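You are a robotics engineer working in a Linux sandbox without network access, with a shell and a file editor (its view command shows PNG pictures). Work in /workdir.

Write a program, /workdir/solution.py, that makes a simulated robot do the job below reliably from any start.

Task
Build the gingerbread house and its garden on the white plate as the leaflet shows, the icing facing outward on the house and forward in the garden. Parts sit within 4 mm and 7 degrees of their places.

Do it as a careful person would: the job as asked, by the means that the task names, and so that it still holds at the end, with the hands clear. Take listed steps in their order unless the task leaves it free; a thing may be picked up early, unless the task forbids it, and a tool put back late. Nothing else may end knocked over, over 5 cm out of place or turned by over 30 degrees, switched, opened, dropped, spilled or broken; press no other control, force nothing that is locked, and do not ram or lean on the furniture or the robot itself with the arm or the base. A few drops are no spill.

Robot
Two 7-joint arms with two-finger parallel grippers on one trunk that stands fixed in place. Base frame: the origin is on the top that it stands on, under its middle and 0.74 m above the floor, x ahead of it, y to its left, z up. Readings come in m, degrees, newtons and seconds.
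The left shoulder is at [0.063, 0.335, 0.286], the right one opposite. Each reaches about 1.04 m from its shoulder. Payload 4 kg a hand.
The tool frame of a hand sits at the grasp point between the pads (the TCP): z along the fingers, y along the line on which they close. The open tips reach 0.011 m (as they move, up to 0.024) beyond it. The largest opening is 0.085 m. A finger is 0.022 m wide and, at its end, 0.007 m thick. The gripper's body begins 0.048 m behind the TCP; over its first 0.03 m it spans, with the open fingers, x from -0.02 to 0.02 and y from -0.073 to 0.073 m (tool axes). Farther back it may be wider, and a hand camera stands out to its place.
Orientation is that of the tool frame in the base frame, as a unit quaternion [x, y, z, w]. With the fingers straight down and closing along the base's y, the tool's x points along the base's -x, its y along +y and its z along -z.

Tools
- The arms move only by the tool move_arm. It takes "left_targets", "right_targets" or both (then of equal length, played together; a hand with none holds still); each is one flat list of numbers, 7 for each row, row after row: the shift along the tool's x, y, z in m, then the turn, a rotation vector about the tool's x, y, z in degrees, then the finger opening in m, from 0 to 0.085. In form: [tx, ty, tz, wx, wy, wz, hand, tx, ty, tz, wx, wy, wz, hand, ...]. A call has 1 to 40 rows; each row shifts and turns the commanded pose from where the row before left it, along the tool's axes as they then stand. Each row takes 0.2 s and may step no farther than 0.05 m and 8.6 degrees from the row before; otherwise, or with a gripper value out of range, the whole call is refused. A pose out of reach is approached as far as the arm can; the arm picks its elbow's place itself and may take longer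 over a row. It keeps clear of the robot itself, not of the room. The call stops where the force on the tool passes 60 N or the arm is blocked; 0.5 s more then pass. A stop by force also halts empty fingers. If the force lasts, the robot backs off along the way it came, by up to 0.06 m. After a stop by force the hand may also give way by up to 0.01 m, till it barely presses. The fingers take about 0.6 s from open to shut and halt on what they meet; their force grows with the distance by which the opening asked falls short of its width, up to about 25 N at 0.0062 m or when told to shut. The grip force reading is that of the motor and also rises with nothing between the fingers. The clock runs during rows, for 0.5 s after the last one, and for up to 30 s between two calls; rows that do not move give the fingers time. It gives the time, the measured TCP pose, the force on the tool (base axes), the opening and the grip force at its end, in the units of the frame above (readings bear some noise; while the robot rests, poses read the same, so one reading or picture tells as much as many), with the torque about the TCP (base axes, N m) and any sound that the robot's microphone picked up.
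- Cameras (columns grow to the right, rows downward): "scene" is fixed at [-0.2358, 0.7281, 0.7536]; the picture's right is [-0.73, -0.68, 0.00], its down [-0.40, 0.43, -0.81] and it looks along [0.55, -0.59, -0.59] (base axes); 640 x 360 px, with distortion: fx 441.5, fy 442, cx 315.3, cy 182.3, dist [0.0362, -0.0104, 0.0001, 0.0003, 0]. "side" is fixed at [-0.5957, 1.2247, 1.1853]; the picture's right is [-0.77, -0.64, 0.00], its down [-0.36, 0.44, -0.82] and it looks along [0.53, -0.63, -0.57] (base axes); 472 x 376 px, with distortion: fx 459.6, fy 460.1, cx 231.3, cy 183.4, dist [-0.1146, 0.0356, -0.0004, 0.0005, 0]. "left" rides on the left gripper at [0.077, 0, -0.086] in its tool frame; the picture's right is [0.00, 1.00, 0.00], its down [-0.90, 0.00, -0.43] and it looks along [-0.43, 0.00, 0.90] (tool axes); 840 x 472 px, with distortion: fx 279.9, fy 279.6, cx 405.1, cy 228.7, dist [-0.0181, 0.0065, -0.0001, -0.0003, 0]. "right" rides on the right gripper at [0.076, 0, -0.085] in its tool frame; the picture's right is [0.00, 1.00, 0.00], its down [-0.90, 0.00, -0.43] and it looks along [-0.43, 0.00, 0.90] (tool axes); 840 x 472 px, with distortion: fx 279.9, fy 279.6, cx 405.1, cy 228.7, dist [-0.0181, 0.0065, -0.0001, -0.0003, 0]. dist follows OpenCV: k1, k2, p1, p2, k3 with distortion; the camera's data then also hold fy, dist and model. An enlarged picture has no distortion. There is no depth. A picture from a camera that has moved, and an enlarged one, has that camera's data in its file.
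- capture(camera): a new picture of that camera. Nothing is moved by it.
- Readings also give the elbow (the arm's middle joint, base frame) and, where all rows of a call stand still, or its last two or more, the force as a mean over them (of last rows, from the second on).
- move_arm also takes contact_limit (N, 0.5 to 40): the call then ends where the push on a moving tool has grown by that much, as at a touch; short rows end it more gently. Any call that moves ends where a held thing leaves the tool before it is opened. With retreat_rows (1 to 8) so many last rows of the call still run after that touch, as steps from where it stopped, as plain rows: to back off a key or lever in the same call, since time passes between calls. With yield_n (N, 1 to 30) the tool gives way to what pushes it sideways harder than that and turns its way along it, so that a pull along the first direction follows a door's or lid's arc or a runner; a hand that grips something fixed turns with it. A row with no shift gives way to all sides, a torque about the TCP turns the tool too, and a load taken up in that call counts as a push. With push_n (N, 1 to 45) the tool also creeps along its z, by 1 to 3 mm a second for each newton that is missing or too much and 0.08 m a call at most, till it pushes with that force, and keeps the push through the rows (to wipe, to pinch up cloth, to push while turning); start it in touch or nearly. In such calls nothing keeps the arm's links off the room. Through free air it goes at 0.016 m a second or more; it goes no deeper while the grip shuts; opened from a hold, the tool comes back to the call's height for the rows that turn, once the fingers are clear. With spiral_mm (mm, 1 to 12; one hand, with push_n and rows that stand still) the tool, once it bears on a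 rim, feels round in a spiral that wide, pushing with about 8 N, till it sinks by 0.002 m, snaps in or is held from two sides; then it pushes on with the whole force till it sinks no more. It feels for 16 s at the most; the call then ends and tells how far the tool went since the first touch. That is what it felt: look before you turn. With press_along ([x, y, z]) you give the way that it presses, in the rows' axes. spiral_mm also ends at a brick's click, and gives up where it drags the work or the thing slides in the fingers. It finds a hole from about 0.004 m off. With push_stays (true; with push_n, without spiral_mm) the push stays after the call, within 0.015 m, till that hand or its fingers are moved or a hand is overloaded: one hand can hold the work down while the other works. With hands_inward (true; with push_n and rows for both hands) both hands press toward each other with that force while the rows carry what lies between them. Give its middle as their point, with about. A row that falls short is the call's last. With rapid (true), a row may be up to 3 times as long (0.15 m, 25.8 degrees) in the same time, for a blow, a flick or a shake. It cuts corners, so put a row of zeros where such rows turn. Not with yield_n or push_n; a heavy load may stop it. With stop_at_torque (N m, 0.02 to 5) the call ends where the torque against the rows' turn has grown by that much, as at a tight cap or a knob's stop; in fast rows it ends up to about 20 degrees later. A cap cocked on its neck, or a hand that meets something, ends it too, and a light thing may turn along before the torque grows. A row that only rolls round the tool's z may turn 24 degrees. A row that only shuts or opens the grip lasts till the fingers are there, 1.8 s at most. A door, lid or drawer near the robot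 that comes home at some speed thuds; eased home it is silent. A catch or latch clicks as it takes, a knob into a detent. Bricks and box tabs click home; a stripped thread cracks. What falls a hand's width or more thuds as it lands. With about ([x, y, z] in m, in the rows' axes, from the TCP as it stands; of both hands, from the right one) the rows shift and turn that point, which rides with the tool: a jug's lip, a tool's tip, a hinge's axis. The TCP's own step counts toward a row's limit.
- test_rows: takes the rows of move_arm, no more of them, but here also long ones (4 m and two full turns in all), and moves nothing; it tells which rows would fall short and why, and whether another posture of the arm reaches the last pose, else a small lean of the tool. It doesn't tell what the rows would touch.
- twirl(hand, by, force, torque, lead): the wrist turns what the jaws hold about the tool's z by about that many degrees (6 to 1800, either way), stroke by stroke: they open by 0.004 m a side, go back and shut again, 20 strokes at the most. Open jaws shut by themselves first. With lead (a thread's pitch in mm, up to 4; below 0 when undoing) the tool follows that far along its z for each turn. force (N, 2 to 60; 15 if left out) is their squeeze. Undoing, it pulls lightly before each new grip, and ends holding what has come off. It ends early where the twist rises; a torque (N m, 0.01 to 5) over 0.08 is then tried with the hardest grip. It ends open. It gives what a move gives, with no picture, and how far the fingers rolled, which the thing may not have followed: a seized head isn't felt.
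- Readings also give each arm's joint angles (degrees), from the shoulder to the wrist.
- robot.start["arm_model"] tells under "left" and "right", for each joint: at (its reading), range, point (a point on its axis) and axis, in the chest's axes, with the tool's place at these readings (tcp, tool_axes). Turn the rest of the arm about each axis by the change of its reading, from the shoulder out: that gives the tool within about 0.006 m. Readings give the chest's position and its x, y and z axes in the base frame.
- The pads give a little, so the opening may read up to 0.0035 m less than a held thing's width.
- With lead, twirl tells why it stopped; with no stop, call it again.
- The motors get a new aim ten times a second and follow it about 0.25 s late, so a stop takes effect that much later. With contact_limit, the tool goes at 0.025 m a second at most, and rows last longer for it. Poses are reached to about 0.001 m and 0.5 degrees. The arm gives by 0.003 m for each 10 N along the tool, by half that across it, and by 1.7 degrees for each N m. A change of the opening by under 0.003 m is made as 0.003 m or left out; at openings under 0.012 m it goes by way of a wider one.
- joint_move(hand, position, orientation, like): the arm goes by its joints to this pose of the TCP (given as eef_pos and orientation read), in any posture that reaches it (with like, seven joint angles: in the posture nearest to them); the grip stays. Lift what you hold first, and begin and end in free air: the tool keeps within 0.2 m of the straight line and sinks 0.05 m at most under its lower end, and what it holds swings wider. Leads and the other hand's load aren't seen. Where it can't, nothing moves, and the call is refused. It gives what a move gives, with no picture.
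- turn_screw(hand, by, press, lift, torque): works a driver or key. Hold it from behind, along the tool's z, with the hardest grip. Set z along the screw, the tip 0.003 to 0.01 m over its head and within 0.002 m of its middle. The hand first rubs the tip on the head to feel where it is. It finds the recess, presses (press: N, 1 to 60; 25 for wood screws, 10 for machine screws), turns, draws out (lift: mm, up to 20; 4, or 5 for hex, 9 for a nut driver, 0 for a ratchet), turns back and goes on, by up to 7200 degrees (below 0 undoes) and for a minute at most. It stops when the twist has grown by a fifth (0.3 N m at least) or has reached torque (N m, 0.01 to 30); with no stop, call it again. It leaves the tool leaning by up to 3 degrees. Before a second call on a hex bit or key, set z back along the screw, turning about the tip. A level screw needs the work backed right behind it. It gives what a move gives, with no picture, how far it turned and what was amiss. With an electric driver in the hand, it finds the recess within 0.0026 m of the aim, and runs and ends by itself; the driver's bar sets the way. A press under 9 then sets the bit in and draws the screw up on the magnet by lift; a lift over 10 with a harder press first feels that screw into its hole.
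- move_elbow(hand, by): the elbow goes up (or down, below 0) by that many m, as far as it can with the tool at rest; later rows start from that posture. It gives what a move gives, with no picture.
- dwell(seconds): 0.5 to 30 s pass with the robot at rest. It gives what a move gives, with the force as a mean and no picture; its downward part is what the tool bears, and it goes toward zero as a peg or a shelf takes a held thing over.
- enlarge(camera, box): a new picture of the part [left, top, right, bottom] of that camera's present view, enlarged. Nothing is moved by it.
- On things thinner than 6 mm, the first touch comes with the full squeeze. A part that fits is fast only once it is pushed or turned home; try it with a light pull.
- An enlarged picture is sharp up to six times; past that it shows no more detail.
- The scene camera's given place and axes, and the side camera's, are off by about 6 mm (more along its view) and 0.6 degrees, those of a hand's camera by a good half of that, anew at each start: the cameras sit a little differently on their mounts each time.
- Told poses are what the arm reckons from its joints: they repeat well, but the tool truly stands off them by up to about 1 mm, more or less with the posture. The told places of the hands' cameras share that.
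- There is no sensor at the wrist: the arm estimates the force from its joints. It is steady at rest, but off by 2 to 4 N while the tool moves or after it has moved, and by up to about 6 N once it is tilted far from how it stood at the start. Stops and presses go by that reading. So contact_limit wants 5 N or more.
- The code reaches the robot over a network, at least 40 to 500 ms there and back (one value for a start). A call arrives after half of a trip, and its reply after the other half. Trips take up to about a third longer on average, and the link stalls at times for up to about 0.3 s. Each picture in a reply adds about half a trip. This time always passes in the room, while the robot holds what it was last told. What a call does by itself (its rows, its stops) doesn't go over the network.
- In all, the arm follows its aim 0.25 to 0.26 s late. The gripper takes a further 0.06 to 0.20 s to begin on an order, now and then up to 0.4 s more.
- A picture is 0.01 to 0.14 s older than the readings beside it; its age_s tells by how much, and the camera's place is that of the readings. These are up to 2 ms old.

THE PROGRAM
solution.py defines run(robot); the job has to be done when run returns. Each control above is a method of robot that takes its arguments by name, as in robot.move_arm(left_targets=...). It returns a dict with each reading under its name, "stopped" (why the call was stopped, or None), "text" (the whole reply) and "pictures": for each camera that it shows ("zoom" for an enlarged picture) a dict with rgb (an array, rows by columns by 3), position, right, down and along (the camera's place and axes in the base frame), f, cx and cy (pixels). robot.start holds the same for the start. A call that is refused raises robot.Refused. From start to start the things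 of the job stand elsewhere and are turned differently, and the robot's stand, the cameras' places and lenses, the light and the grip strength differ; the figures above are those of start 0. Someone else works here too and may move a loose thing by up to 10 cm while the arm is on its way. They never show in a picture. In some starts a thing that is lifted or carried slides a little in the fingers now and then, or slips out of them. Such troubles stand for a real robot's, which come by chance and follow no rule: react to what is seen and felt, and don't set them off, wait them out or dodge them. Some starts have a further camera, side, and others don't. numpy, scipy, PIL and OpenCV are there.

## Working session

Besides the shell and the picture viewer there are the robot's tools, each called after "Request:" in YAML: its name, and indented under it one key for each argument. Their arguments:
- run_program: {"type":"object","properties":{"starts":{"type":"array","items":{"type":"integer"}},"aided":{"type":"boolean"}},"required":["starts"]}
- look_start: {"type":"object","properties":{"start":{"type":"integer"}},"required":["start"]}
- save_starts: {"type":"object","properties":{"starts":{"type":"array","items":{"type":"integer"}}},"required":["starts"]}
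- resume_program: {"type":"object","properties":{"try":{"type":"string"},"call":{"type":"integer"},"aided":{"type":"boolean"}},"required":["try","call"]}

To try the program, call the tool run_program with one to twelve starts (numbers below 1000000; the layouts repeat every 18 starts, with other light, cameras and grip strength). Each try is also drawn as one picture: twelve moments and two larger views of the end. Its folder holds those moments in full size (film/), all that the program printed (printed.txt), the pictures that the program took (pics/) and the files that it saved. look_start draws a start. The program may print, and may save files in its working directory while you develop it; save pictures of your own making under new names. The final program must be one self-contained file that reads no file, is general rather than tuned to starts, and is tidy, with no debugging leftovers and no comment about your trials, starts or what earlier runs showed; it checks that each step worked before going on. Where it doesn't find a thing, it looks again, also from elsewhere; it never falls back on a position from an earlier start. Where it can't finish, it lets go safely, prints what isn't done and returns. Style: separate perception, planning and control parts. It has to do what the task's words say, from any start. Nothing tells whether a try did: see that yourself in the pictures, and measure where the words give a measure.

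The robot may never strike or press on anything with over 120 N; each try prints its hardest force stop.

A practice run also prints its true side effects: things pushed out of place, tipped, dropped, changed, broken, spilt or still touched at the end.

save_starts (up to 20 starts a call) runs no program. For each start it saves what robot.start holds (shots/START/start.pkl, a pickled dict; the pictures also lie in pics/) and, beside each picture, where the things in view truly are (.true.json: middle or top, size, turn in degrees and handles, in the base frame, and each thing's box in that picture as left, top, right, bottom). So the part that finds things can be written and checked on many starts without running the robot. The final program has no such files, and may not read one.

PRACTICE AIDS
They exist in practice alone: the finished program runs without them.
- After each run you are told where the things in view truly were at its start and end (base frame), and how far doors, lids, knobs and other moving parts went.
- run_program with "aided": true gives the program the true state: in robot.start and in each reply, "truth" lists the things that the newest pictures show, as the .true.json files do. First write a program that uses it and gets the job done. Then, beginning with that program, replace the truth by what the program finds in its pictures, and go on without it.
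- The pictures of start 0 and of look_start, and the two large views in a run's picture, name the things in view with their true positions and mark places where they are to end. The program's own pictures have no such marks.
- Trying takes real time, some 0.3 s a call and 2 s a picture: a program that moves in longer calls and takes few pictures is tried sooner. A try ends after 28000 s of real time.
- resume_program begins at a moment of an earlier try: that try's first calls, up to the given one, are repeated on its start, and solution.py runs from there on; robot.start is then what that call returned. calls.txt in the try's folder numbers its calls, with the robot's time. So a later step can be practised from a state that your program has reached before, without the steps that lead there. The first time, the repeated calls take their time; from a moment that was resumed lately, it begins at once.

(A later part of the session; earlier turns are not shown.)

```bash
cd /workdir; grep -E "^--|plate|lollipop|door|man|candy" v/all_truth.txt | sed 's/\[0.[0-9]*, 0.[0-9]*, 0.[0-9]*\] \(-\?[0-9]*\.0\) /\1 /' | awk '{$1=$1};1' | paste -sd' ' | sed 's/--/\n/g' | sed 's/building //; s/gingerbread //; s/ lollipop//g; s/ gable//; s/ stick//'; awk '{print $1,$2}' v/all_truth.txt | grep -v "^--" | sort | uniq -c
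```

```text
 0 plate [0.184, -0.012, 0.008] -90.0 0 candy [0.24, -0.402, 0.021] -90.0 90 door [0.318, 0.384, 0.063] -90.0 0 man [0.374, -0.391, 0.04] -90.0 0 red [0.336, -0.347, 0.014] 131.0 81 yellow [0.205, -0.327, 0.042] -90.0 0 
 1 plate [0.283, -0.033, 0.008] -180.0 0 candy [0.305, -0.448, 0.021] -85.0 90 door [0.368, 0.334, 0.063] -90.0 0 man [0.437, -0.427, 0.04] -85.0 0 red [0.314, -0.408, 0.014] 141.0 81 yellow [0.263, -0.376, 0.042] -85.0 0 
 2 plate [0.262, -0.007, 0.008] -86.0 0 candy [0.249, -0.403, 0.021] -98.0 90 door [0.368, 0.384, 0.063] -90.0 0 man [0.382, -0.413, 0.04] -98.0 0 red [0.258, -0.36, 0.014] 82.0 81 yellow [0.225, -0.324, 0.042] -98.0 0 
 3 plate [0.268, 0.021, 0.008] 7.0 0 candy [0.248, -0.412, 0.021] -98.0 90 door [0.368, 0.384, 0.063] -90.0 0 man [0.382, -0.421, 0.04] -98.0 0 red [0.277, -0.369, 0.014] -17.0 81 yellow [0.224, -0.333, 0.042] -98.0 0 
 4 plate [0.309, -0.017, 0.008] -87.0 0 candy [0.259, -0.409, 0.021] -91.0 90 door [0.368, 0.384, 0.063] -90.0 0 man [0.393, -0.401, 0.04] -91.0 0 red [0.331, -0.34, 0.014] -19.0 81 yellow [0.224, -0.334, 0.042] -91.0 0 
 5 plate [0.317, 0.014, 0.008] -91.0 0 candy [0.249, -0.407, 0.021] -103.0 90 door [0.368, 0.384, 0.063] -90.0 0 man [0.382, -0.426, 0.04] -103.0 0 red [0.287, -0.263, 0.014] 24.0 81 yellow [0.231, -0.326, 0.042] -103.0 0 
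 6 plate [0.299, -0.039, 0.008] -2.0 0 candy [0.259, -0.44, 0.021] -89.0 90 door [0.368, 0.334, 0.063] -90.0 0 man [0.393, -0.429, 0.04] -89.0 0 red [0.265, -0.4, 0.014] 99.0 81 yellow [0.224, -0.366, 0.042] -89.0 0 
 7 plate [0.264, -0.049, 0.008] -91.0 0 candy [0.241, -0.436, 0.021] -92.0 90 door [0.318, 0.334, 0.063] -90.0 0 man [0.375, -0.43, 0.04] -92.0 0 red [0.34, -0.295, 0.014] 62.0 81 yellow [0.208, -0.36, 0.042] -92.0 0 
 8 plate [0.228, -0.002, 0.008] 103.0 0 candy [0.258, -0.418, 0.021] -88.0 90 door [0.368, 0.384, 0.063] -90.0 0 man [0.391, -0.403, 0.04] -88.0 0 red [0.318, -0.336, 0.014] 180.0 81 yellow [0.22, -0.345, 0.042] -88.0 0 
 9 plate [0.275, 0.008, 0.008] -82.0 0 candy [0.266, -0.39, 0.021] -91.0 90 door [0.368, 0.384, 0.063] -90.0 0 man [0.4, -0.382, 0.04] -91.0 0 red [0.369, -0.26, 0.014] -77.0 81 yellow [0.232, -0.314, 0.042] -91.0 0 
 10 plate [0.23, -0.028, 0.008] 91.0 0 candy [0.238, -0.452, 0.021] -94.0 90 door [0.318, 0.334, 0.063] -90.0 0 man [0.372, -0.45, 0.04] -94.0 0 red [0.253, -0.3, 0.014] -148.0 81 yellow [0.208, -0.375, 0.042] -94.0 0 
 11 plate [0.211, -0.05, 0.008] 102.0 0 candy [0.246, -0.453, 0.021] -90.0 90 door [0.318, 0.334, 0.063] -90.0 0 man [0.38, -0.444, 0.04] -90.0 0 red [0.341, -0.355, 0.014] 138.0 81 yellow [0.211, -0.378, 0.042] -90.0 0 
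 12 plate [0.324, -0.04, 0.008] -98.0 0 candy [0.284, -0.45, 0.021] -87.0 90 door [0.368, 0.334, 0.063] -90.0 0 man [0.418, -0.434, 0.04] -87.0 0 red [0.368, -0.377, 0.014] 72.0 81 yellow [0.246, -0.376, 0.042] -87.0 0 
 13 plate [0.271, -0.059, 0.008] 2.0 0 candy [0.233, -0.444, 0.021] -95.0 90 door [0.318, 0.334, 0.063] -90.0 0 man [0.367, -0.446, 0.04] -95.0 0 red [0.315, -0.345, 0.013] -119.0 81 yellow [0.205, -0.366, 0.042] -95.0 0 
 14 plate [0.249, -0.051, 0.008] -90.0 0 candy [0.252, -0.44, 0.021] -90.0 90 door [0.368, 0.334, 0.063] -90.0 0 man [0.386, -0.43, 0.04] -90.0 0 red [0.351, -0.316, 0.013] -136.0 81 yellow [0.217, -0.366, 0.042] -90.0 0 
 15 plate [0.278, -0.076, 0.008] 12.0 0 candy [0.3, -0.498, 0.021] -88.0 90 door [0.368, 0.284, 0.063] -90.0 0 man [0.433, -0.483, 0.04] -88.0 0 red [0.388, -0.429, 0.014] 60.0 81 yellow [0.263, -0.424, 0.042] -88.0 0 
 16 plate [0.266, 0.011, 0.008] -68.0 0 candy [0.248, -0.404, 0.021] -96.0 90 door [0.368, 0.384, 0.063] -90.0 0 man [0.382, -0.408, 0.04] -96.0 0 red [0.278, -0.371, 0.014] -91.0 81 yellow [0.221, -0.326, 0.042] -96.0 0 
 17 plate [0.268, 0.017, 0.008] -23.0 0 candy [0.279, -0.395, 0.021] -93.0 90 door [0.368, 0.384, 0.063] -90.0 0 man [0.413, -0.391, 0.04] -93.0 0 red [0.3, -0.329, 0.014] -40.0 81 yellow [0.248, -0.318, 0.042] -93.0 0
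     36 biscuit fence
     36 biscuit tree
     18 building plate
     18 candy stick
     18 door gable
     18 gingerbread man
     18 red lollipop
     36 roof biscuit
     36 side wall
     18 window gable
     18 yellow lollipop
     18 yellow t-shirt
```

Request:
look_start:
  start: 11

```text
time: 0.0
left_eef_pos: [0.3759, -0.0157, 0.2503]
left_orientation: [0.0, 1.0, 0.0, 0.0]
left_ft_force: [0.0, 0.0, 0.0]
left_torque: [0.0, 0.0, 0.0]
left_finger_gap: 0.0851
left_gripper_force: 0.1
left_joint angles: [42.6, 24.7, -7.3, 85.8, 3.2, 69.7, 129.7]
left_elbow: [0.1931, 0.2148, 0.668]
right_eef_pos: [0.3783, -0.4496, 0.3416]
right_orientation: [0.001, 1.0, 0.001, -0.001]
right_ft_force: [0.0, 0.0, 0.0]
right_torque: [0.0, 0.0, 0.0]
right_finger_gap: 0.0851
right_gripper_force: 0.0
right_joint angles: [1.5, 3.9, 24.2, 96.4, -1.6, 80.2, -157.1]
right_elbow: [0.091, -0.335, 0.7049]
chest position: [0.0001, -0.0, 0.2857]
chest axes: [[1.0, -0.0002, 0.0], [0.0002, 1.0, 0.0], [0.0, 0.0, 1.0]]
pictures: runs/002_start11/pics/000_scene.png, runs/002_start11/pics/000_right.png, runs/002_start11/pics/000_left.png, runs/002_start11/pics/000_side.png
```

View /workdir/runs/002_start11/pics/000_scene.png

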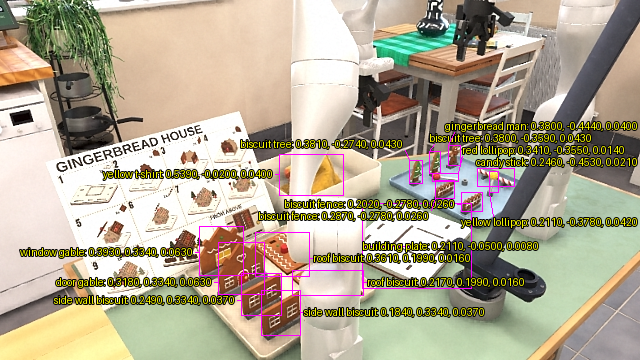

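View /workdir/runs/002_start11/pics/000_left.png

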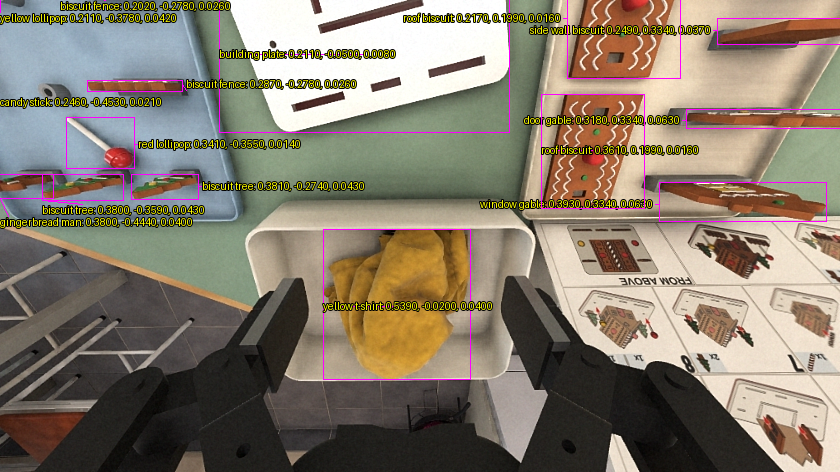

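View /workdir/runs/002_start11/pics/000_right.png

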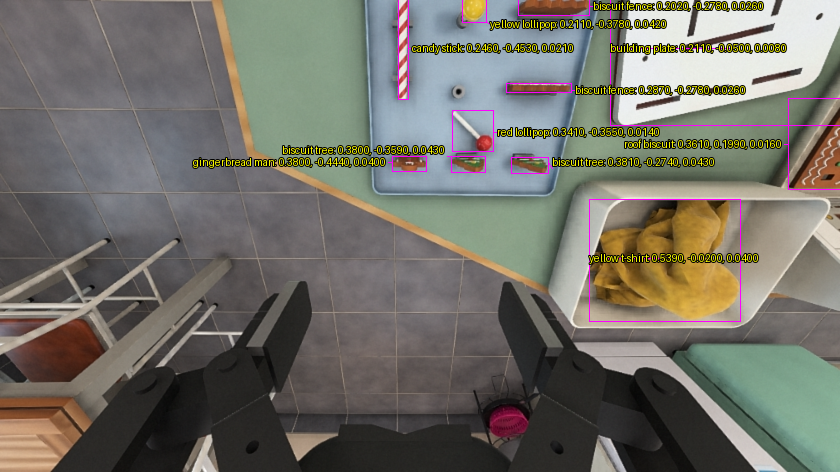

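```bash
mkdir -p /workdir/dev; cd /workdir; cat > dev/base.py <<'EOF'
import numpy as np, cv2, pickle, math
from scipy.spatial.transform import Rotation as Rot, Slerp

DOWN = np.array([[-1.,0,0],[0,1,0],[0,0,-1]])
def rz(a): return Rot.from_euler('z',a,degrees=True).as_matrix()
def ry(a): return Rot.from_euler('y',a,degrees=True).as_matrix()
def rx(a): return Rot.from_euler('x',a,degrees=True).as_matrix()

class Arm:
    def __init__(s, robot, name, st):
        s.r=robot; s.n=name; s.update(st); s.cp=s.p.copy(); s.cR=s.R.copy(); s.g=0.085
    def update(s, st):
        s.st=st
        s.p=np.array(st[s.n+'_eef_pos']); s.R=Rot.from_quat(st[s.n+'_orientation']).as_matrix()
    def rows(s,p,R,g=None,step=0.045,ang=8):
        g=s.g if g is None else g
        p=np.array(p,float)
        rv=Rot.from_matrix(s.cR.T@R).as_rotvec()
        n=max(1,int(np.ceil(max(np.linalg.norm(p-s.cp)/step,np.degrees(np.linalg.norm(rv))/ang))))
        out=[]; Rc=s.cR.copy()
        for i in range(n):
            out+=list(Rc.T@((p-s.cp)/n))+list(np.degrees(rv)/n)+[g]
            Rc=Rc@Rot.from_rotvec(rv/n).as_matrix()
        return [float(v) for v in out]
    def go(s,p,R,g=None,**kw):
        rows=s.rows(p,R,g)
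        st=s.r.move_arm(**{s.n+'_targets':rows},**kw)
        s.update(st); s.cp=np.array(p,float); s.cR=R.copy()
        if g is not None: s.g=g
        err=np.linalg.norm(s.p-p)
        print(s.n,'go',np.round(p,3),'->',s.p,'err',round(err,4),round(np.degrees(Rot.from_matrix(s.R.T@R).magnitude()),2),st['stopped'],st[s.n+'_joint angles'], list(st.get('pictures',{})))
        if err>0.004: print(st['text']); s.cp=s.p.copy(); s.cR=s.R.copy()
        return st
EOF
cat > dev/e1.py <<'EOF'
def run(robot):
    L=Arm(robot,'left',robot.start); R=Arm(robot,'right',robot.start)
    print(dir(robot))
    L.go([0.40,0.15,0.40],DOWN)
    st=L.go([0.44,0.38,0.36],ry(-25)@DOWN)
    print(st['text'])
    r=robot.capture(camera='left')
    print(r['text'], r.keys())
    for box in ([200,0,620,236],[200,120,620,356],[0,0,420,236],[420,0,840,236]):
        r=robot.enlarge(camera='left',box=box)
        print(r['text'], {k:(v.shape if k=='rgb' else v) for k,v in r['pictures']['zoom'].items()})
    print(robot.test_rows(left_targets=[0.2,0,0.2,0,0,0,0.085])['text'])
    L.go([0.36,0.30,0.36],DOWN)
    robot.capture(camera='left')
    R.go([0.28,-0.33,0.25],DOWN)
    robot.capture(camera='right')
    R.go([0.22,-0.02,0.20],DOWN)
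    robot.capture(camera='right')
EOF
cat dev/base.py dev/e1.py > solution.py
```

```text
(no output)
```

Request:
run_program:
  starts: [2]
  aided: true

```text
start 2: the program ran to its end; ended at 12 s after 14 calls; force stops 0; side effects: none; picture: runs/003_start2/film.png
truly, at the start (base frame, m): building plate middle [0.262, -0.007, 0.008], turned -86.0 degrees; door gable middle [0.368, 0.384, 0.063], turned -90.0 degrees; window gable middle [0.443, 0.384, 0.063], turned -90.0 degrees; side wall biscuit middle [0.299, 0.384, 0.037], turned -90.0 degrees; side wall biscuit middle [0.234, 0.384, 0.037], turned -90.0 degrees; biscuit tree middle [0.407, -0.244, 0.043], turned -98.0 degrees; biscuit tree middle [0.395, -0.329, 0.043], turned -98.0 degrees; gingerbread man middle [0.382, -0.413, 0.04], turned -98.0 degrees; biscuit fence middle [0.23, -0.223, 0.026], turned -98.0 degrees; biscuit fence middle [0.314, -0.236, 0.026], turned -98.0 degrees; roof biscuit middle [0.411, 0.249, 0.016], turned -90.0 degrees; roof biscuit middle [0.267, 0.249, 0.016], turned -90.0 degrees; candy stick middle [0.249, -0.403, 0.021], turned -98.0 degrees; red lollipop middle [0.258, -0.36, 0.014], turned 82.0 degrees; yellow lollipop middle [0.225, -0.324, 0.042], turned -98.0 degrees; yellow t-shirt middle [0.589, 0.03, 0.04], its own corners (two of the hem, then the upper outer ends) [[0.508, 0.035, 0.007], [0.584, 0.053, 0.006], [0.605, -0.068, 0.006], [0.528, 0.103, 0.008]], the middle of its top edge [0.681, -0.023, 0.007], 17% lying open
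truly, at the end (base frame, m): building plate middle [0.262, -0.007, 0.008], turned -86.0 degrees; door gable middle [0.368, 0.384, 0.063], turned -90.0 degrees; window gable middle [0.443, 0.384, 0.063], turned -90.0 degrees; side wall biscuit middle [0.299, 0.384, 0.037], turned -90.0 degrees; side wall biscuit middle [0.234, 0.384, 0.037], turned -90.0 degrees; biscuit tree middle [0.407, -0.244, 0.043], turned -98.0 degrees; biscuit tree middle [0.395, -0.329, 0.043], turned -98.0 degrees; gingerbread man middle [0.382, -0.413, 0.04], turned -98.0 degrees; biscuit fence middle [0.23, -0.223, 0.026], turned -98.0 degrees; biscuit fence middle [0.314, -0.236, 0.026], turned -98.0 degrees; roof biscuit middle [0.411, 0.249, 0.016], turned -90.0 degrees; roof biscuit middle [0.267, 0.249, 0.016], turned -90.0 degrees; candy stick middle [0.249, -0.403, 0.021], turned -98.0 degrees; red lollipop middle [0.258, -0.36, 0.014], turned 82.0 degrees; yellow lollipop middle [0.225, -0.324, 0.042], turned -98.0 degrees; blue biscuit tray middle [0.302, -0.315, 0.01], turned -98.0 degrees
8.9, 'age_s': 0.038, 'rgb': (475, 840, 3)}
1.98 times; it has an f, cx and cy of its own {'position': array([0.3342, 0.3807, 0.4059]), 'right': array([3.9e-03, 1.0e+00, 4.0e-04]), 'down': array([ 0.6388, -0.0027,  0.7694]), 'along': array([ 0.7694, -0.0027, -0.6388]), 'f': 553.9, 'cx': 409.6, 'cy': 218.4, 'age_s': 0.018, 'rgb': (475, 840, 3)}
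1.98 times; it has an f, cx and cy of its own {'position': array([0.3342, 0.3807, 0.4059]), 'right': array([3.9e-03, 1.0e+00, 5.0e-04]), 'down': array([ 0.6389, -0.0029,  0.7693]), 'along': array([ 0.7693, -0.0026, -0.6389]), 'f': 555.2, 'cx': 809.9, 'cy': 459.6, 'age_s': 0.025, 'rgb': (475, 840, 3)}
1.98 times; it has an f, cx and cy of its own {'position': array([0.3342, 0.3806, 0.4059]), 'right': array([3.9e-03, 1.0e+00, 5.0e-04]), 'down': array([ 0.6389, -0.0029,  0.7693]), 'along': array([ 0.7693, -0.0026, -0.6389]), 'f': 554.9, 'cx': -29.0, 'cy': 459.7, 'age_s': 0.032, 'rgb': (475, 840, 3)}
left hand would fall short: row 1 (row 1: joint 4 at its end (1 is at the shoulder); short by 0.083 m and 0.0 degrees; no clear posture reaches the last pose from here; it does with the tool turned by [-10.0, 11.0, -4.0] degrees about the base axes)
left go [0.36 0.3  0.36] -> [0.3605 0.2995 0.3595] err 0.0009 0.34 None [61.5, -4.6, 52.0, 99.6, 3.9, 83.1, 170.1] []
right go [ 0.28 -0.33  0.25] -> [ 0.2798 -0.3299  0.2501] err 0.0002 0.11 None [91.8, 30.4, 127.8, 126.7, -24.6, 74.4, -133.0] []
right go [ 0.22 -0.02  0.2 ] -> [ 0.2321 -0.0831  0.211 ] err 0.0652 0.23 None [100.7, 76.5, 134.2, 120.7, -51.8, 117.5, -144.7] []
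time: 12.1
left_eef_pos: [0.3604, 0.2998, 0.3596]
left_orientation: [0.0, 1.0, 0.001, 0.0]
left_ft_force: [1.7, 1.2, 0.4]
left_torque: [-0.24, -0.06, -0.01]
left_finger_gap: 0.0853
left_gripper_force: 0.1
left_joint angles: [61.4, -4.5, 52.3, 99.5, 3.7, 83.2, 170.4]
left_elbow: [0.0538, 0.358, 0.7061]
right_eef_pos: [0.2321, -0.0831, 0.211]
right_orientation: [0.0, 1.0, -0.002, 0.0]
right_ft_force: [-1.8, -1.0, -0.4]
right_torque: [-0.02, -0.1, -0.12]
right_finger_gap: 0.0853
right_gripper_force: 0.1
right_joint angles: [100.7, 76.5, 134.2, 120.7, -51.8, 117.5, -144.7]
right_elbow: [0.0001, 0.0759, 0.379]
right hand out of reach, approached as far as the arm can: row 7 (row 7: the arm would meet the robot's body; short by 0.026 m and 0.0 degrees)
right joints allow a turn about the tool's z of: [30.0, 0.0]
chest position: [0.0003, -0.0, 0.2858]
chest axes: [[1.0, 0.0, 0.0], [0.0, 1.0, 0.0], [0.0, 0.0, 1.0]]
```

```bash
cd /workdir; ls runs/003_start2 runs/003_start2/pics; head -60 runs/003_start2/printed.txt; cat runs/003_start2/calls.txt | cut -c1-200
```

```text
runs/003_start2:
calls.txt
film
film.png
pics
printed.txt
solution.py

runs/003_start2/pics:
000_left.json
000_left.png
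000_right.json
000_right.png
000_scene.json
000_scene.png
000_side.json
000_side.png
003_left.json
003_left.png
004_zoom.json
004_zoom.png
005_zoom.json
005_zoom.png
006_zoom.json
006_zoom.png
008_zoom.json
008_zoom.png
011_left.json
011_left.png
013_right.json
013_right.png
016_right.json
016_right.png
['Refused', '__class__', '__delattr__', '__dict__', '__dir__', '__doc__', '__eq__', '__firstlineno__', '__format__', '__ge__', '__getattr__', '__getattribute__', '__getstate__', '__gt__', '__hash__', '__init__', '__init_subclass__', '__le__', '__lt__', '__module__', '__ne__', '__new__', '__reduce__', '__reduce_ex__', '__repr__', '__setattr__', '__sizeof__', '__static_attributes__', '__str__', '__subclasshook__', '__weakref__', '_answer', '_n', 'start']
left go [0.4  0.15 0.4 ] -> [0.3999 0.1507 0.4001] err 0.0007 0.16 None [26.6, 9.5, -1.1, 78.9, 0.1, 91.5, 152.3] []
left go [0.44 0.38 0.36] -> [0.4397 0.38   0.3592] err 0.0009 0.4 None [48.9, -14.1, 47.9, 110.0, 12.3, 54.9, 175.8] []
time: 4.1
left_eef_pos: [0.4397, 0.38, 0.3592]
left_orientation: [0.003, 0.977, -0.001, 0.215]
left_ft_force: [0.8, 0.2, -1.2]
left_torque: [-0.13, 0.03, -0.14]
left_finger_gap: 0.0853
left_gripper_force: 0.0
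left_joint angles: [48.9, -14.1, 47.9, 110.0, 12.3, 54.9, 175.8]
left_elbow: [0.001, 0.409, 0.695]
right_eef_pos: [0.3996, -0.4267, 0.3146]
right_orientation: [0.001, 1.0, 0.001, 0.0]
right_ft_force: [0.2, 0.1, 0.1]
right_torque: [0.0, 0.02, 0.03]
right_finger_gap: 0.0853
right_gripper_force: 0.1
right_joint angles: [49.8, 21.9, 91.0, 99.7, -22.3, 81.4, -135.4]
right_elbow: [0.1739, -0.2131, 0.674]
left joints allow a turn about the tool's z of: [60.0, -360.0]
chest position: [0.0003, -0.0, 0.2858]
chest axes: [[1.0, 0.0, 0.0], [0.0, 1.0, 0.0], [0.0, 0.0, 1.0]]
taken dict_keys(['stopped', 'text', 'taken', 'truth', 'pictures'])
1.97 times; it has an f, cx and cy of its own {'position': array([0.3341, 0.3807, 0.4061]), 'right': array([ 0.0042,  1.    , -0.    ]), 'down': array([ 0.6388, -0.0026,  0.7694]), 'along': array([ 0.7694, -0.0032, -0.6388]), 'f': 552.8, 'cx': 409.6, 'cy': 458.9, 'age_s': 0.038, 'rgb': (475, 840, 3)}
1.98 times; it has an f, cx and cy of its own {'position': array([0.3342, 0.3807, 0.4059]), 'right': array([3.9e-03, 1.0e+00, 4.0e-04]), 'down': array([ 0.6388, -0.0027,  0.7694]), 'along': array([ 0.7694, -0.0027, -0.6388]), 'f': 553.9, 'cx': 409.6, 'cy': 218.4, 'age_s': 0.018, 'rgb': (475, 840, 3)}
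1.98 times; it has an f, cx and cy of its own {'position': array([0.3342, 0.3807, 0.4059]), 'right': array([3.9e-03, 1.0e+00, 5.0e-04]), 'down': array([ 0.6389, -0.0029,  0.7693]), 'along': array([ 0.7693, -0.0026, -0.6389]), 'f': 555.2, 'cx': 809.9, 'cy': 459.6, 'age_s': 0.025, 'rgb': (475, 840, 3)}
1.98 times; it has an f, cx and cy of its own {'position': array([0.3342, 0.3806, 0.4059]), 'right': array([3.9e-03, 1.0e+00, 5.0e-04]), 'down': array([ 0.6389, -0.0029,  0.7693]), 'along': array([ 0.7693, -0.0026, -0.6389]), 'f': 554.9, 'cx': -29.0, 'cy': 459.7, 'age_s': 0.032, 'rgb': (475, 840, 3)}
left hand would fall short: row 1 (row 1: joint 4 at its end (1 is at the shoulder); short by 0.083 m and 0.0 degrees; no clear posture reaches the last pose from here; it does with the tool turned by [-10.0, 11.0, -4.0] degrees about the base axes)
left go [0.36 0.3  0.36] -> [0.3605 0.2995 0.3595] err 0.0009 0.34 None [61.5, -4.6, 52.0, 99.6, 3.9, 83.1, 170.1] []
right go [ 0.28 -0.33  0.25] -> [ 0.2798 -0.3299  0.2501] err 0.0002 0.11 None [91.8, 30.4, 127.8, 126.7, -24.6, 74.4, -133.0] []
right go [ 0.22 -0.02  0.2 ] -> [ 0.2321 -0.0831  0.211 ] err 0.0652 0.23 None [100.7, 76.5, 134.2, 120.7, -51.8, 117.5, -144.7] []
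time: 12.1
left_eef_pos: [0.3604, 0.2998, 0.3596]
left_orientation: [0.0, 1.0, 0.001, 0.0]
left_ft_force: [1.7, 1.2, 0.4]
left_torque: [-0.24, -0.06, -0.01]
left_finger_gap: 0.0853
left_gripper_force: 0.1
left_joint angles: [61.4, -4.5, 52.3, 99.5, 3.7, 83.2, 170.4]
left_elbow: [0.0538, 0.358, 0.7061]
right_eef_pos: [0.2321, -0.0831, 0.211]
right_orientation: [0.0, 1.0, -0.002, 0.0]
right_ft_force: [-1.8, -1.0, -0.4]
right_torque: [-0.02, -0.1, -0.12]
right_finger_gap: 0.0853
right_gripper_force: 0.1
right_joint angles: [100.7, 76.5, 134.2, 120.7, -51.8, 117.5, -144.7]
right_elbow: [0.0001, 0.0759, 0.379]
right hand out of reach, approached as far as the arm can: row 7 (row 7: the arm would meet the robot's body; short by 0.026 m and 0.0 degrees)
right joints allow a turn about the tool's z of: [30.0, 0.0]
chest position: [0.0003, -0.0, 0.2858]
chest axes: [[1.0, 0.0, 0.0], [0.0, 1.0, 0.0], [0.0, 0.0, 1.0]]
1 1.8 s move_arm
2 4.1 s move_arm
3 4.2 s capture
4 4.5 s enlarge
5 4.8 s enlarge
6 5.0 s enlarge
7 5.3 s enlarge
8 5.5 s test_rows
9 7.0 s move_arm
10 7.1 s capture
11 8.9 s move_arm
12 9.1 s capture
13 12.1 s move_arm
14 12.2 s capture
```

View /workdir/runs/003_start2/film.png

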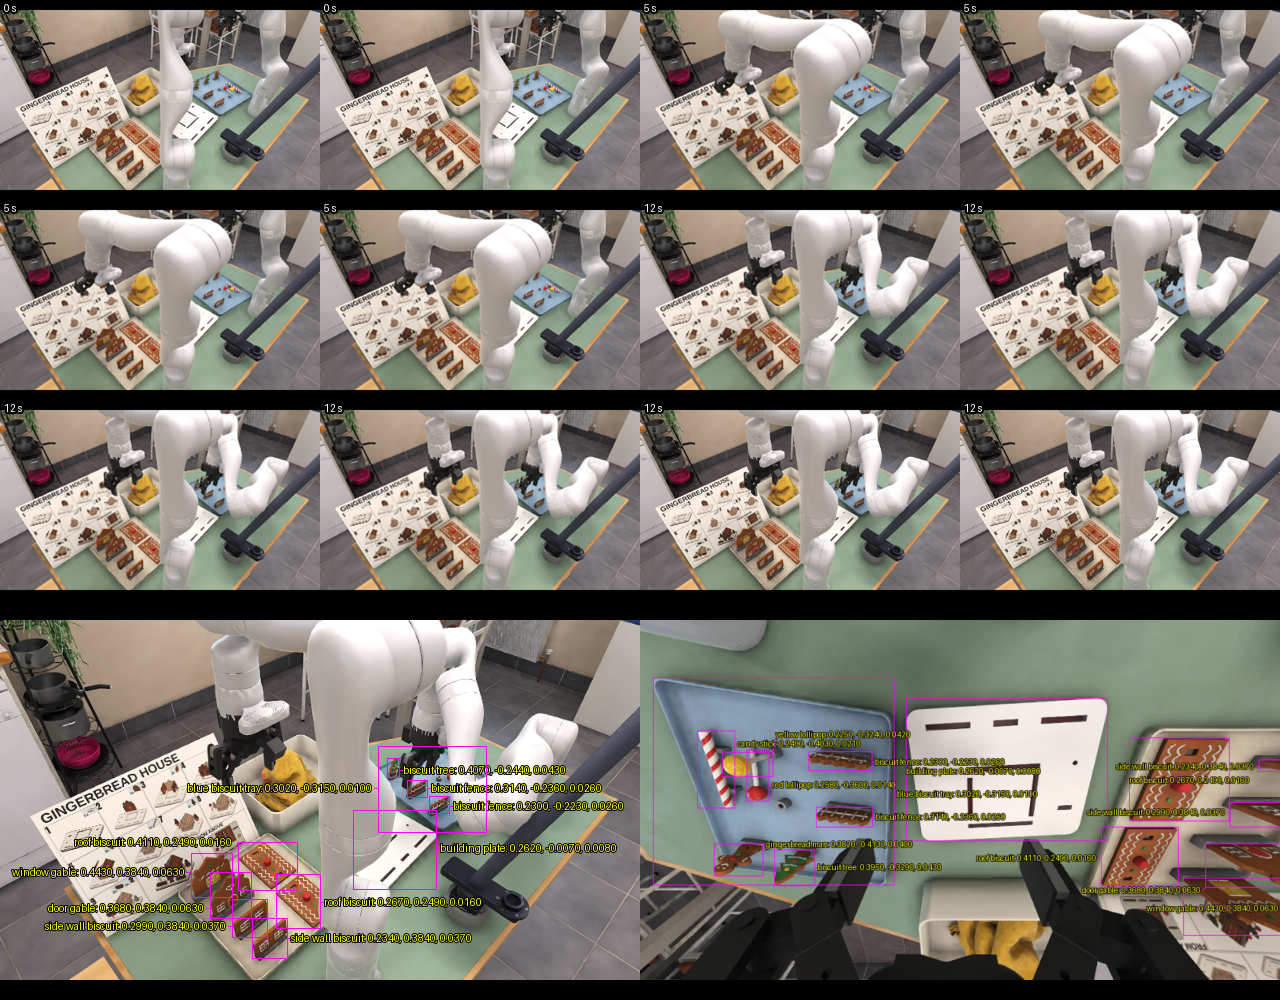

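```bash
cd /workdir; python3 -c "
import cv2
p='runs/003_start2/pics/'
a=[cv2.imread(p+n+'.png')[:472][::-1,::-1] for n in ['003_left','005_zoom','004_zoom','011_left']]
import numpy as np
cv2.imwrite('v/a.png',np.vstack([np.hstack(a[:2]),np.hstack(a[2:])]))
"
```

```text
(no output)
```

View /workdir/v/a.png

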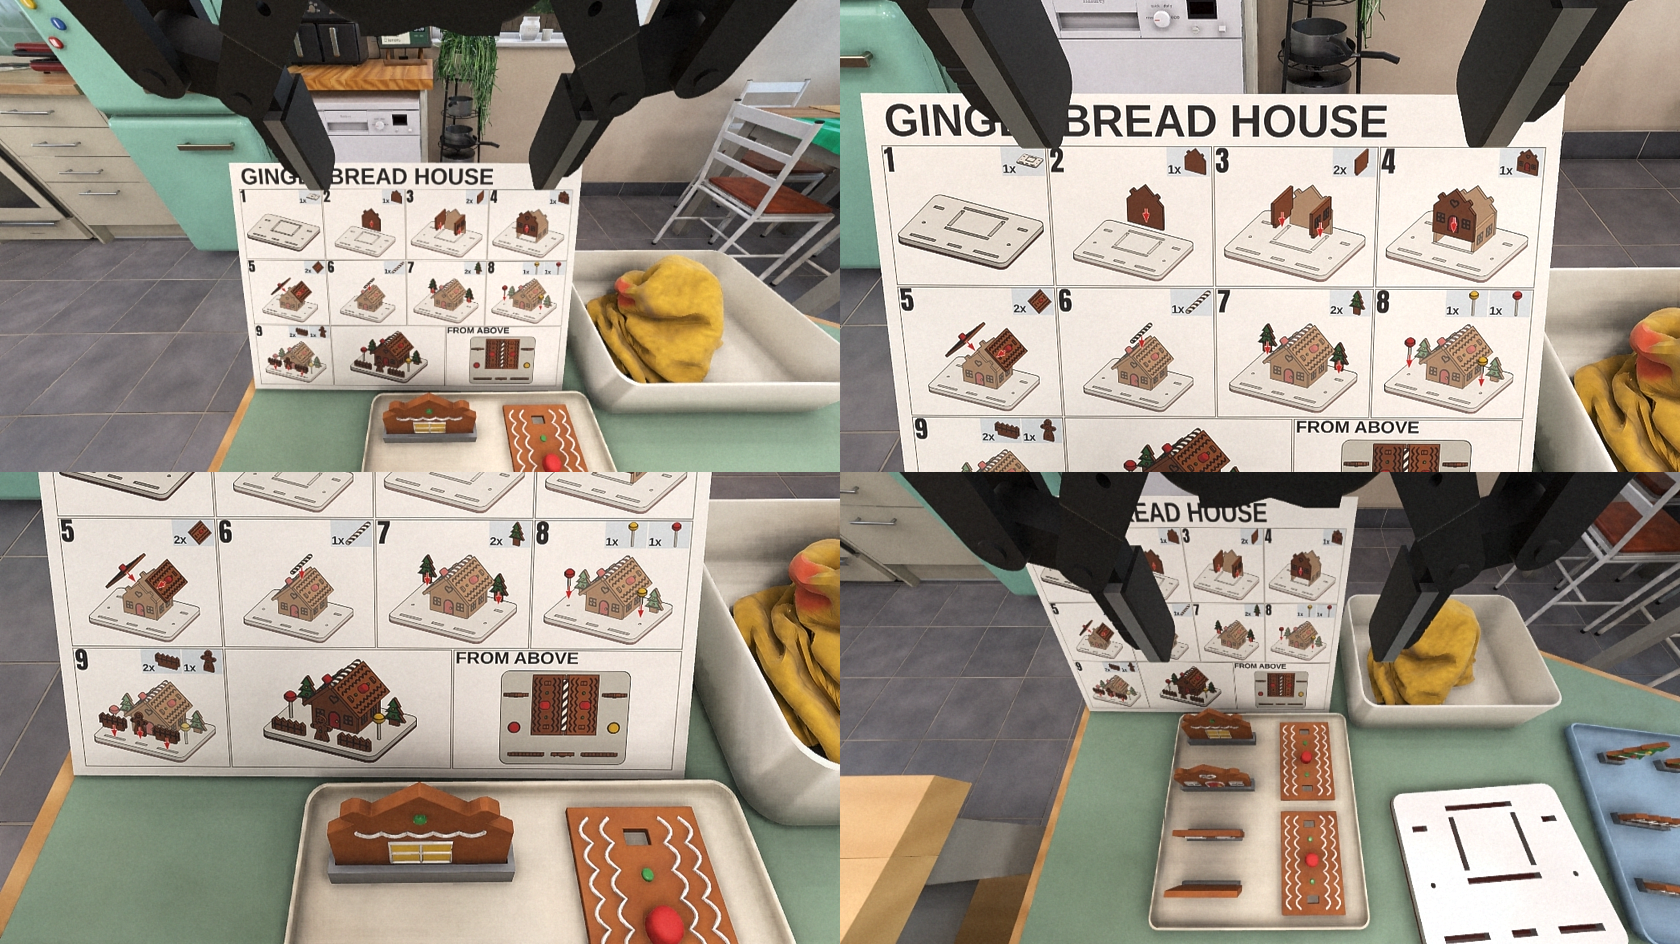

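```bash
cd /workdir; cat > dev/e2.py <<'EOF'
def save(name,r,cam):
    pickle.dump({k:v for k,v in r.items()},open(name+'.pkl','wb'))
    cv2.imwrite(name+'.png',r['pictures'][cam]['rgb'][::-1,::-1,::-1])
def run(robot):
    L=Arm(robot,'left',robot.start); R=Arm(robot,'right',robot.start)
    L.go([0.40,0.15,0.40],DOWN)
    st=L.go([0.44,0.38,0.36],ry(-25)@DOWN)
    k=0
    for (x0,y0) in [(440,200),(265,200),(440,135),(265,135),(440,75),(265,75)]:
        r=robot.enlarge(camera='left',box=[x0-5,y0-5,x0+170,y0+90]); save(f'leaf{k}',r,'zoom'); k+=1
    print(r['truth'])
EOF
cat dev/base.py dev/e2.py > solution.py
```

```text
(no output)
```

Request:
run_program:
  starts: [2]
  aided: true

```text
start 2: the program ran to its end; ended at 6 s after 8 calls; force stops 0; side effects: none; picture: runs/004_start2/film.png
truly, at the start (base frame, m): building plate middle [0.262, -0.007, 0.008], turned -86.0 degrees; door gable middle [0.368, 0.384, 0.063], turned -90.0 degrees; window gable middle [0.443, 0.384, 0.063], turned -90.0 degrees; side wall biscuit middle [0.299, 0.384, 0.037], turned -90.0 degrees; side wall biscuit middle [0.234, 0.384, 0.037], turned -90.0 degrees; biscuit tree middle [0.407, -0.244, 0.043], turned -98.0 degrees; biscuit tree middle [0.395, -0.329, 0.043], turned -98.0 degrees; gingerbread man middle [0.382, -0.413, 0.04], turned -98.0 degrees; biscuit fence middle [0.23, -0.223, 0.026], turned -98.0 degrees; biscuit fence middle [0.314, -0.236, 0.026], turned -98.0 degrees; roof biscuit middle [0.411, 0.249, 0.016], turned -90.0 degrees; roof biscuit middle [0.267, 0.249, 0.016], turned -90.0 degrees; candy stick middle [0.249, -0.403, 0.021], turned -98.0 degrees; red lollipop middle [0.258, -0.36, 0.014], turned 82.0 degrees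; yellow lollipop middle [0.225, -0.324, 0.042], turned -98.0 degrees; yellow t-shirt middle [0.589, 0.03, 0.04], its own corners (two of the hem, then the upper outer ends) [[0.508, 0.035, 0.007], [0.584, 0.053, 0.006], [0.605, -0.068, 0.006], [0.528, 0.103, 0.008]], the middle of its top edge [0.681, -0.023, 0.007], 17% lying open
truly, at the end (base frame, m): building plate middle [0.262, -0.007, 0.008], turned -86.0 degrees; door gable middle [0.368, 0.384, 0.063], turned -90.0 degrees; window gable middle [0.443, 0.384, 0.063], turned -90.0 degrees; side wall biscuit middle [0.299, 0.384, 0.037], turned -90.0 degrees; side wall biscuit middle [0.234, 0.384, 0.037], turned -90.0 degrees; biscuit tree middle [0.407, -0.244, 0.043], turned -98.0 degrees; biscuit tree middle [0.395, -0.329, 0.043], turned -98.0 degrees; gingerbread man middle [0.382, -0.413, 0.04], turned -98.0 degrees; biscuit fence middle [0.23, -0.223, 0.026], turned -98.0 degrees; biscuit fence middle [0.314, -0.236, 0.026], turned -98.0 degrees; roof biscuit middle [0.411, 0.249, 0.016], turned -90.0 degrees; roof biscuit middle [0.267, 0.249, 0.016], turned -90.0 degrees; candy stick middle [0.249, -0.403, 0.021], turned -98.0 degrees; red lollipop middle [0.258, -0.36, 0.014], turned 82.0 degrees; yellow lollipop middle [0.225, -0.324, 0.042], turned -98.0 degrees; leaflet middle [0.594, 0.413, 0.133], turned -91.0 degrees
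4 0.11 None [26.8, 9.7, -1.2, 78.8, 0.2, 91.4, 152.0] []
left go [0.44 0.38 0.36] -> [0.4405 0.379  0.3592] err 0.0014 0.42 None [48.6, -13.9, 47.7, 110.0, 11.8, 54.7, 176.0] []
[{'name': 'building plate', 'centre': [0.262, -0.007, 0.008], 'size': [0.25, 0.2, 0.016], 'yaw': -86.0, 'tilt': 0, 'foot_top_z': [0.0, 0.016]}, {'name': 'door gable', 'centre': [0.368, 0.384, 0.063], 'size': [0.1, 0.01, 0.116], 'yaw': -90.0, 'tilt': 0, 'foot_top_z': [0.005, 0.121]}, {'name': 'window gable', 'centre': [0.443, 0.384, 0.063], 'size': [0.1, 0.01, 0.116], 'yaw': -90.0, 'tilt': 0, 'foot_top_z': [0.005, 0.121]}, {'name': 'side wall biscuit', 'centre': [0.299, 0.384, 0.037], 'size': [0.084, 0.007, 0.064], 'yaw': -90.0, 'tilt': 0, 'foot_top_z': [0.005, 0.069]}, {'name': 'side wall biscuit', 'centre': [0.234, 0.384, 0.037], 'size': [0.084, 0.007, 0.064], 'yaw': -90.0, 'tilt': 0, 'foot_top_z': [0.005, 0.069]}, {'name': 'biscuit tree', 'centre': [0.407, -0.244, 0.043], 'size': [0.048, 0.01, 0.076], 'yaw': -98.0, 'tilt': 0, 'foot_top_z': [0.005, 0.081]}, {'name': 'biscuit tree', 'centre': [0.395, -0.329, 0.043], 'size': [0.048, 0.01, 0.076], 'yaw': -98.0, 'tilt': 0, 'foot_top_z': [0.005, 0.081]}, {'name': 'gingerbread man', 'centre': [0.382, -0.413, 0.04], 'size': [0.046, 0.01, 0.07], 'yaw': -98.0, 'tilt': 0, 'foot_top_z': [0.005, 0.076]}, {'name': 'biscuit fence', 'centre': [0.23, -0.223, 0.026], 'size': [0.072, 0.007, 0.041], 'yaw': -98.0, 'tilt': 0, 'foot_top_z': [0.005, 0.046]}, {'name': 'biscuit fence', 'centre': [0.314, -0.236, 0.026], 'size': [0.072, 0.007, 0.041], 'yaw': -98.0, 'tilt': 0, 'foot_top_z': [0.005, 0.046]}, {'name': 'roof biscuit', 'centre': [0.411, 0.249, 0.016], 'size': [0.082, 0.128, 0.022], 'yaw': -90.0, 'tilt': 0, 'foot_top_z': [0.005, 0.028]}, {'name': 'roof biscuit',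 'centre': [0.267, 0.249, 0.016], 'size': [0.082, 0.128, 0.022], 'yaw': -90.0, 'tilt': 0, 'foot_top_z': [0.005, 0.028]}, {'name': 'candy stick', 'centre': [0.249, -0.403, 0.021], 'size': [0.011, 0.011, 0.11], 'yaw': -98.0, 'tilt': 90, 'foot_top_z': [0.016, 0.027]}, {'name': 'red lollipop', 'centre': [0.258, -0.36, 0.014], 'size': [0.024, 0.024, 0.073], 'yaw': 82.0, 'tilt': 81, 'foot_top_z': [-0.004, 0.031]}, {'name': 'yellow lollipop', 'centre': [0.225, -0.324, 0.042], 'size': [0.024, 0.024, 0.073], 'yaw': -98.0, 'tilt': 0, 'foot_top_z': [0.005, 0.079]}, {'name': 'leaflet', 'centre': [0.594, 0.413, 0.133], 'size': [0.42, 0.193, 0.265], 'yaw': -91.0, 'tilt': 0, 'foot_top_z': [0.0, 0.265]}]
```

```bash
cd /workdir; ls runs/004_start2; python3 -c "
import cv2, numpy as np
p='runs/004_start2/'
a=[cv2.imread(p+f'leaf{k}.png') for k in range(6)]
print([x.shape for x in a])
a=[x[:470,:840] for x in a]
cv2.imwrite('v/a.png',np.vstack([np.hstack(a[0:2]),np.hstack(a[2:4]),np.hstack(a[4:6])]))
"
```

```text
calls.txt
film
film.png
leaf0.pkl
leaf0.png
leaf1.pkl
leaf1.png
leaf2.pkl
leaf2.png
leaf3.pkl
leaf3.png
leaf4.pkl
leaf4.png
leaf5.pkl
leaf5.png
pics
printed.txt
solution.py
[(475, 840, 3), (475, 840, 3), (475, 840, 3), (475, 840, 3), (475, 840, 3), (475, 840, 3)]
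```

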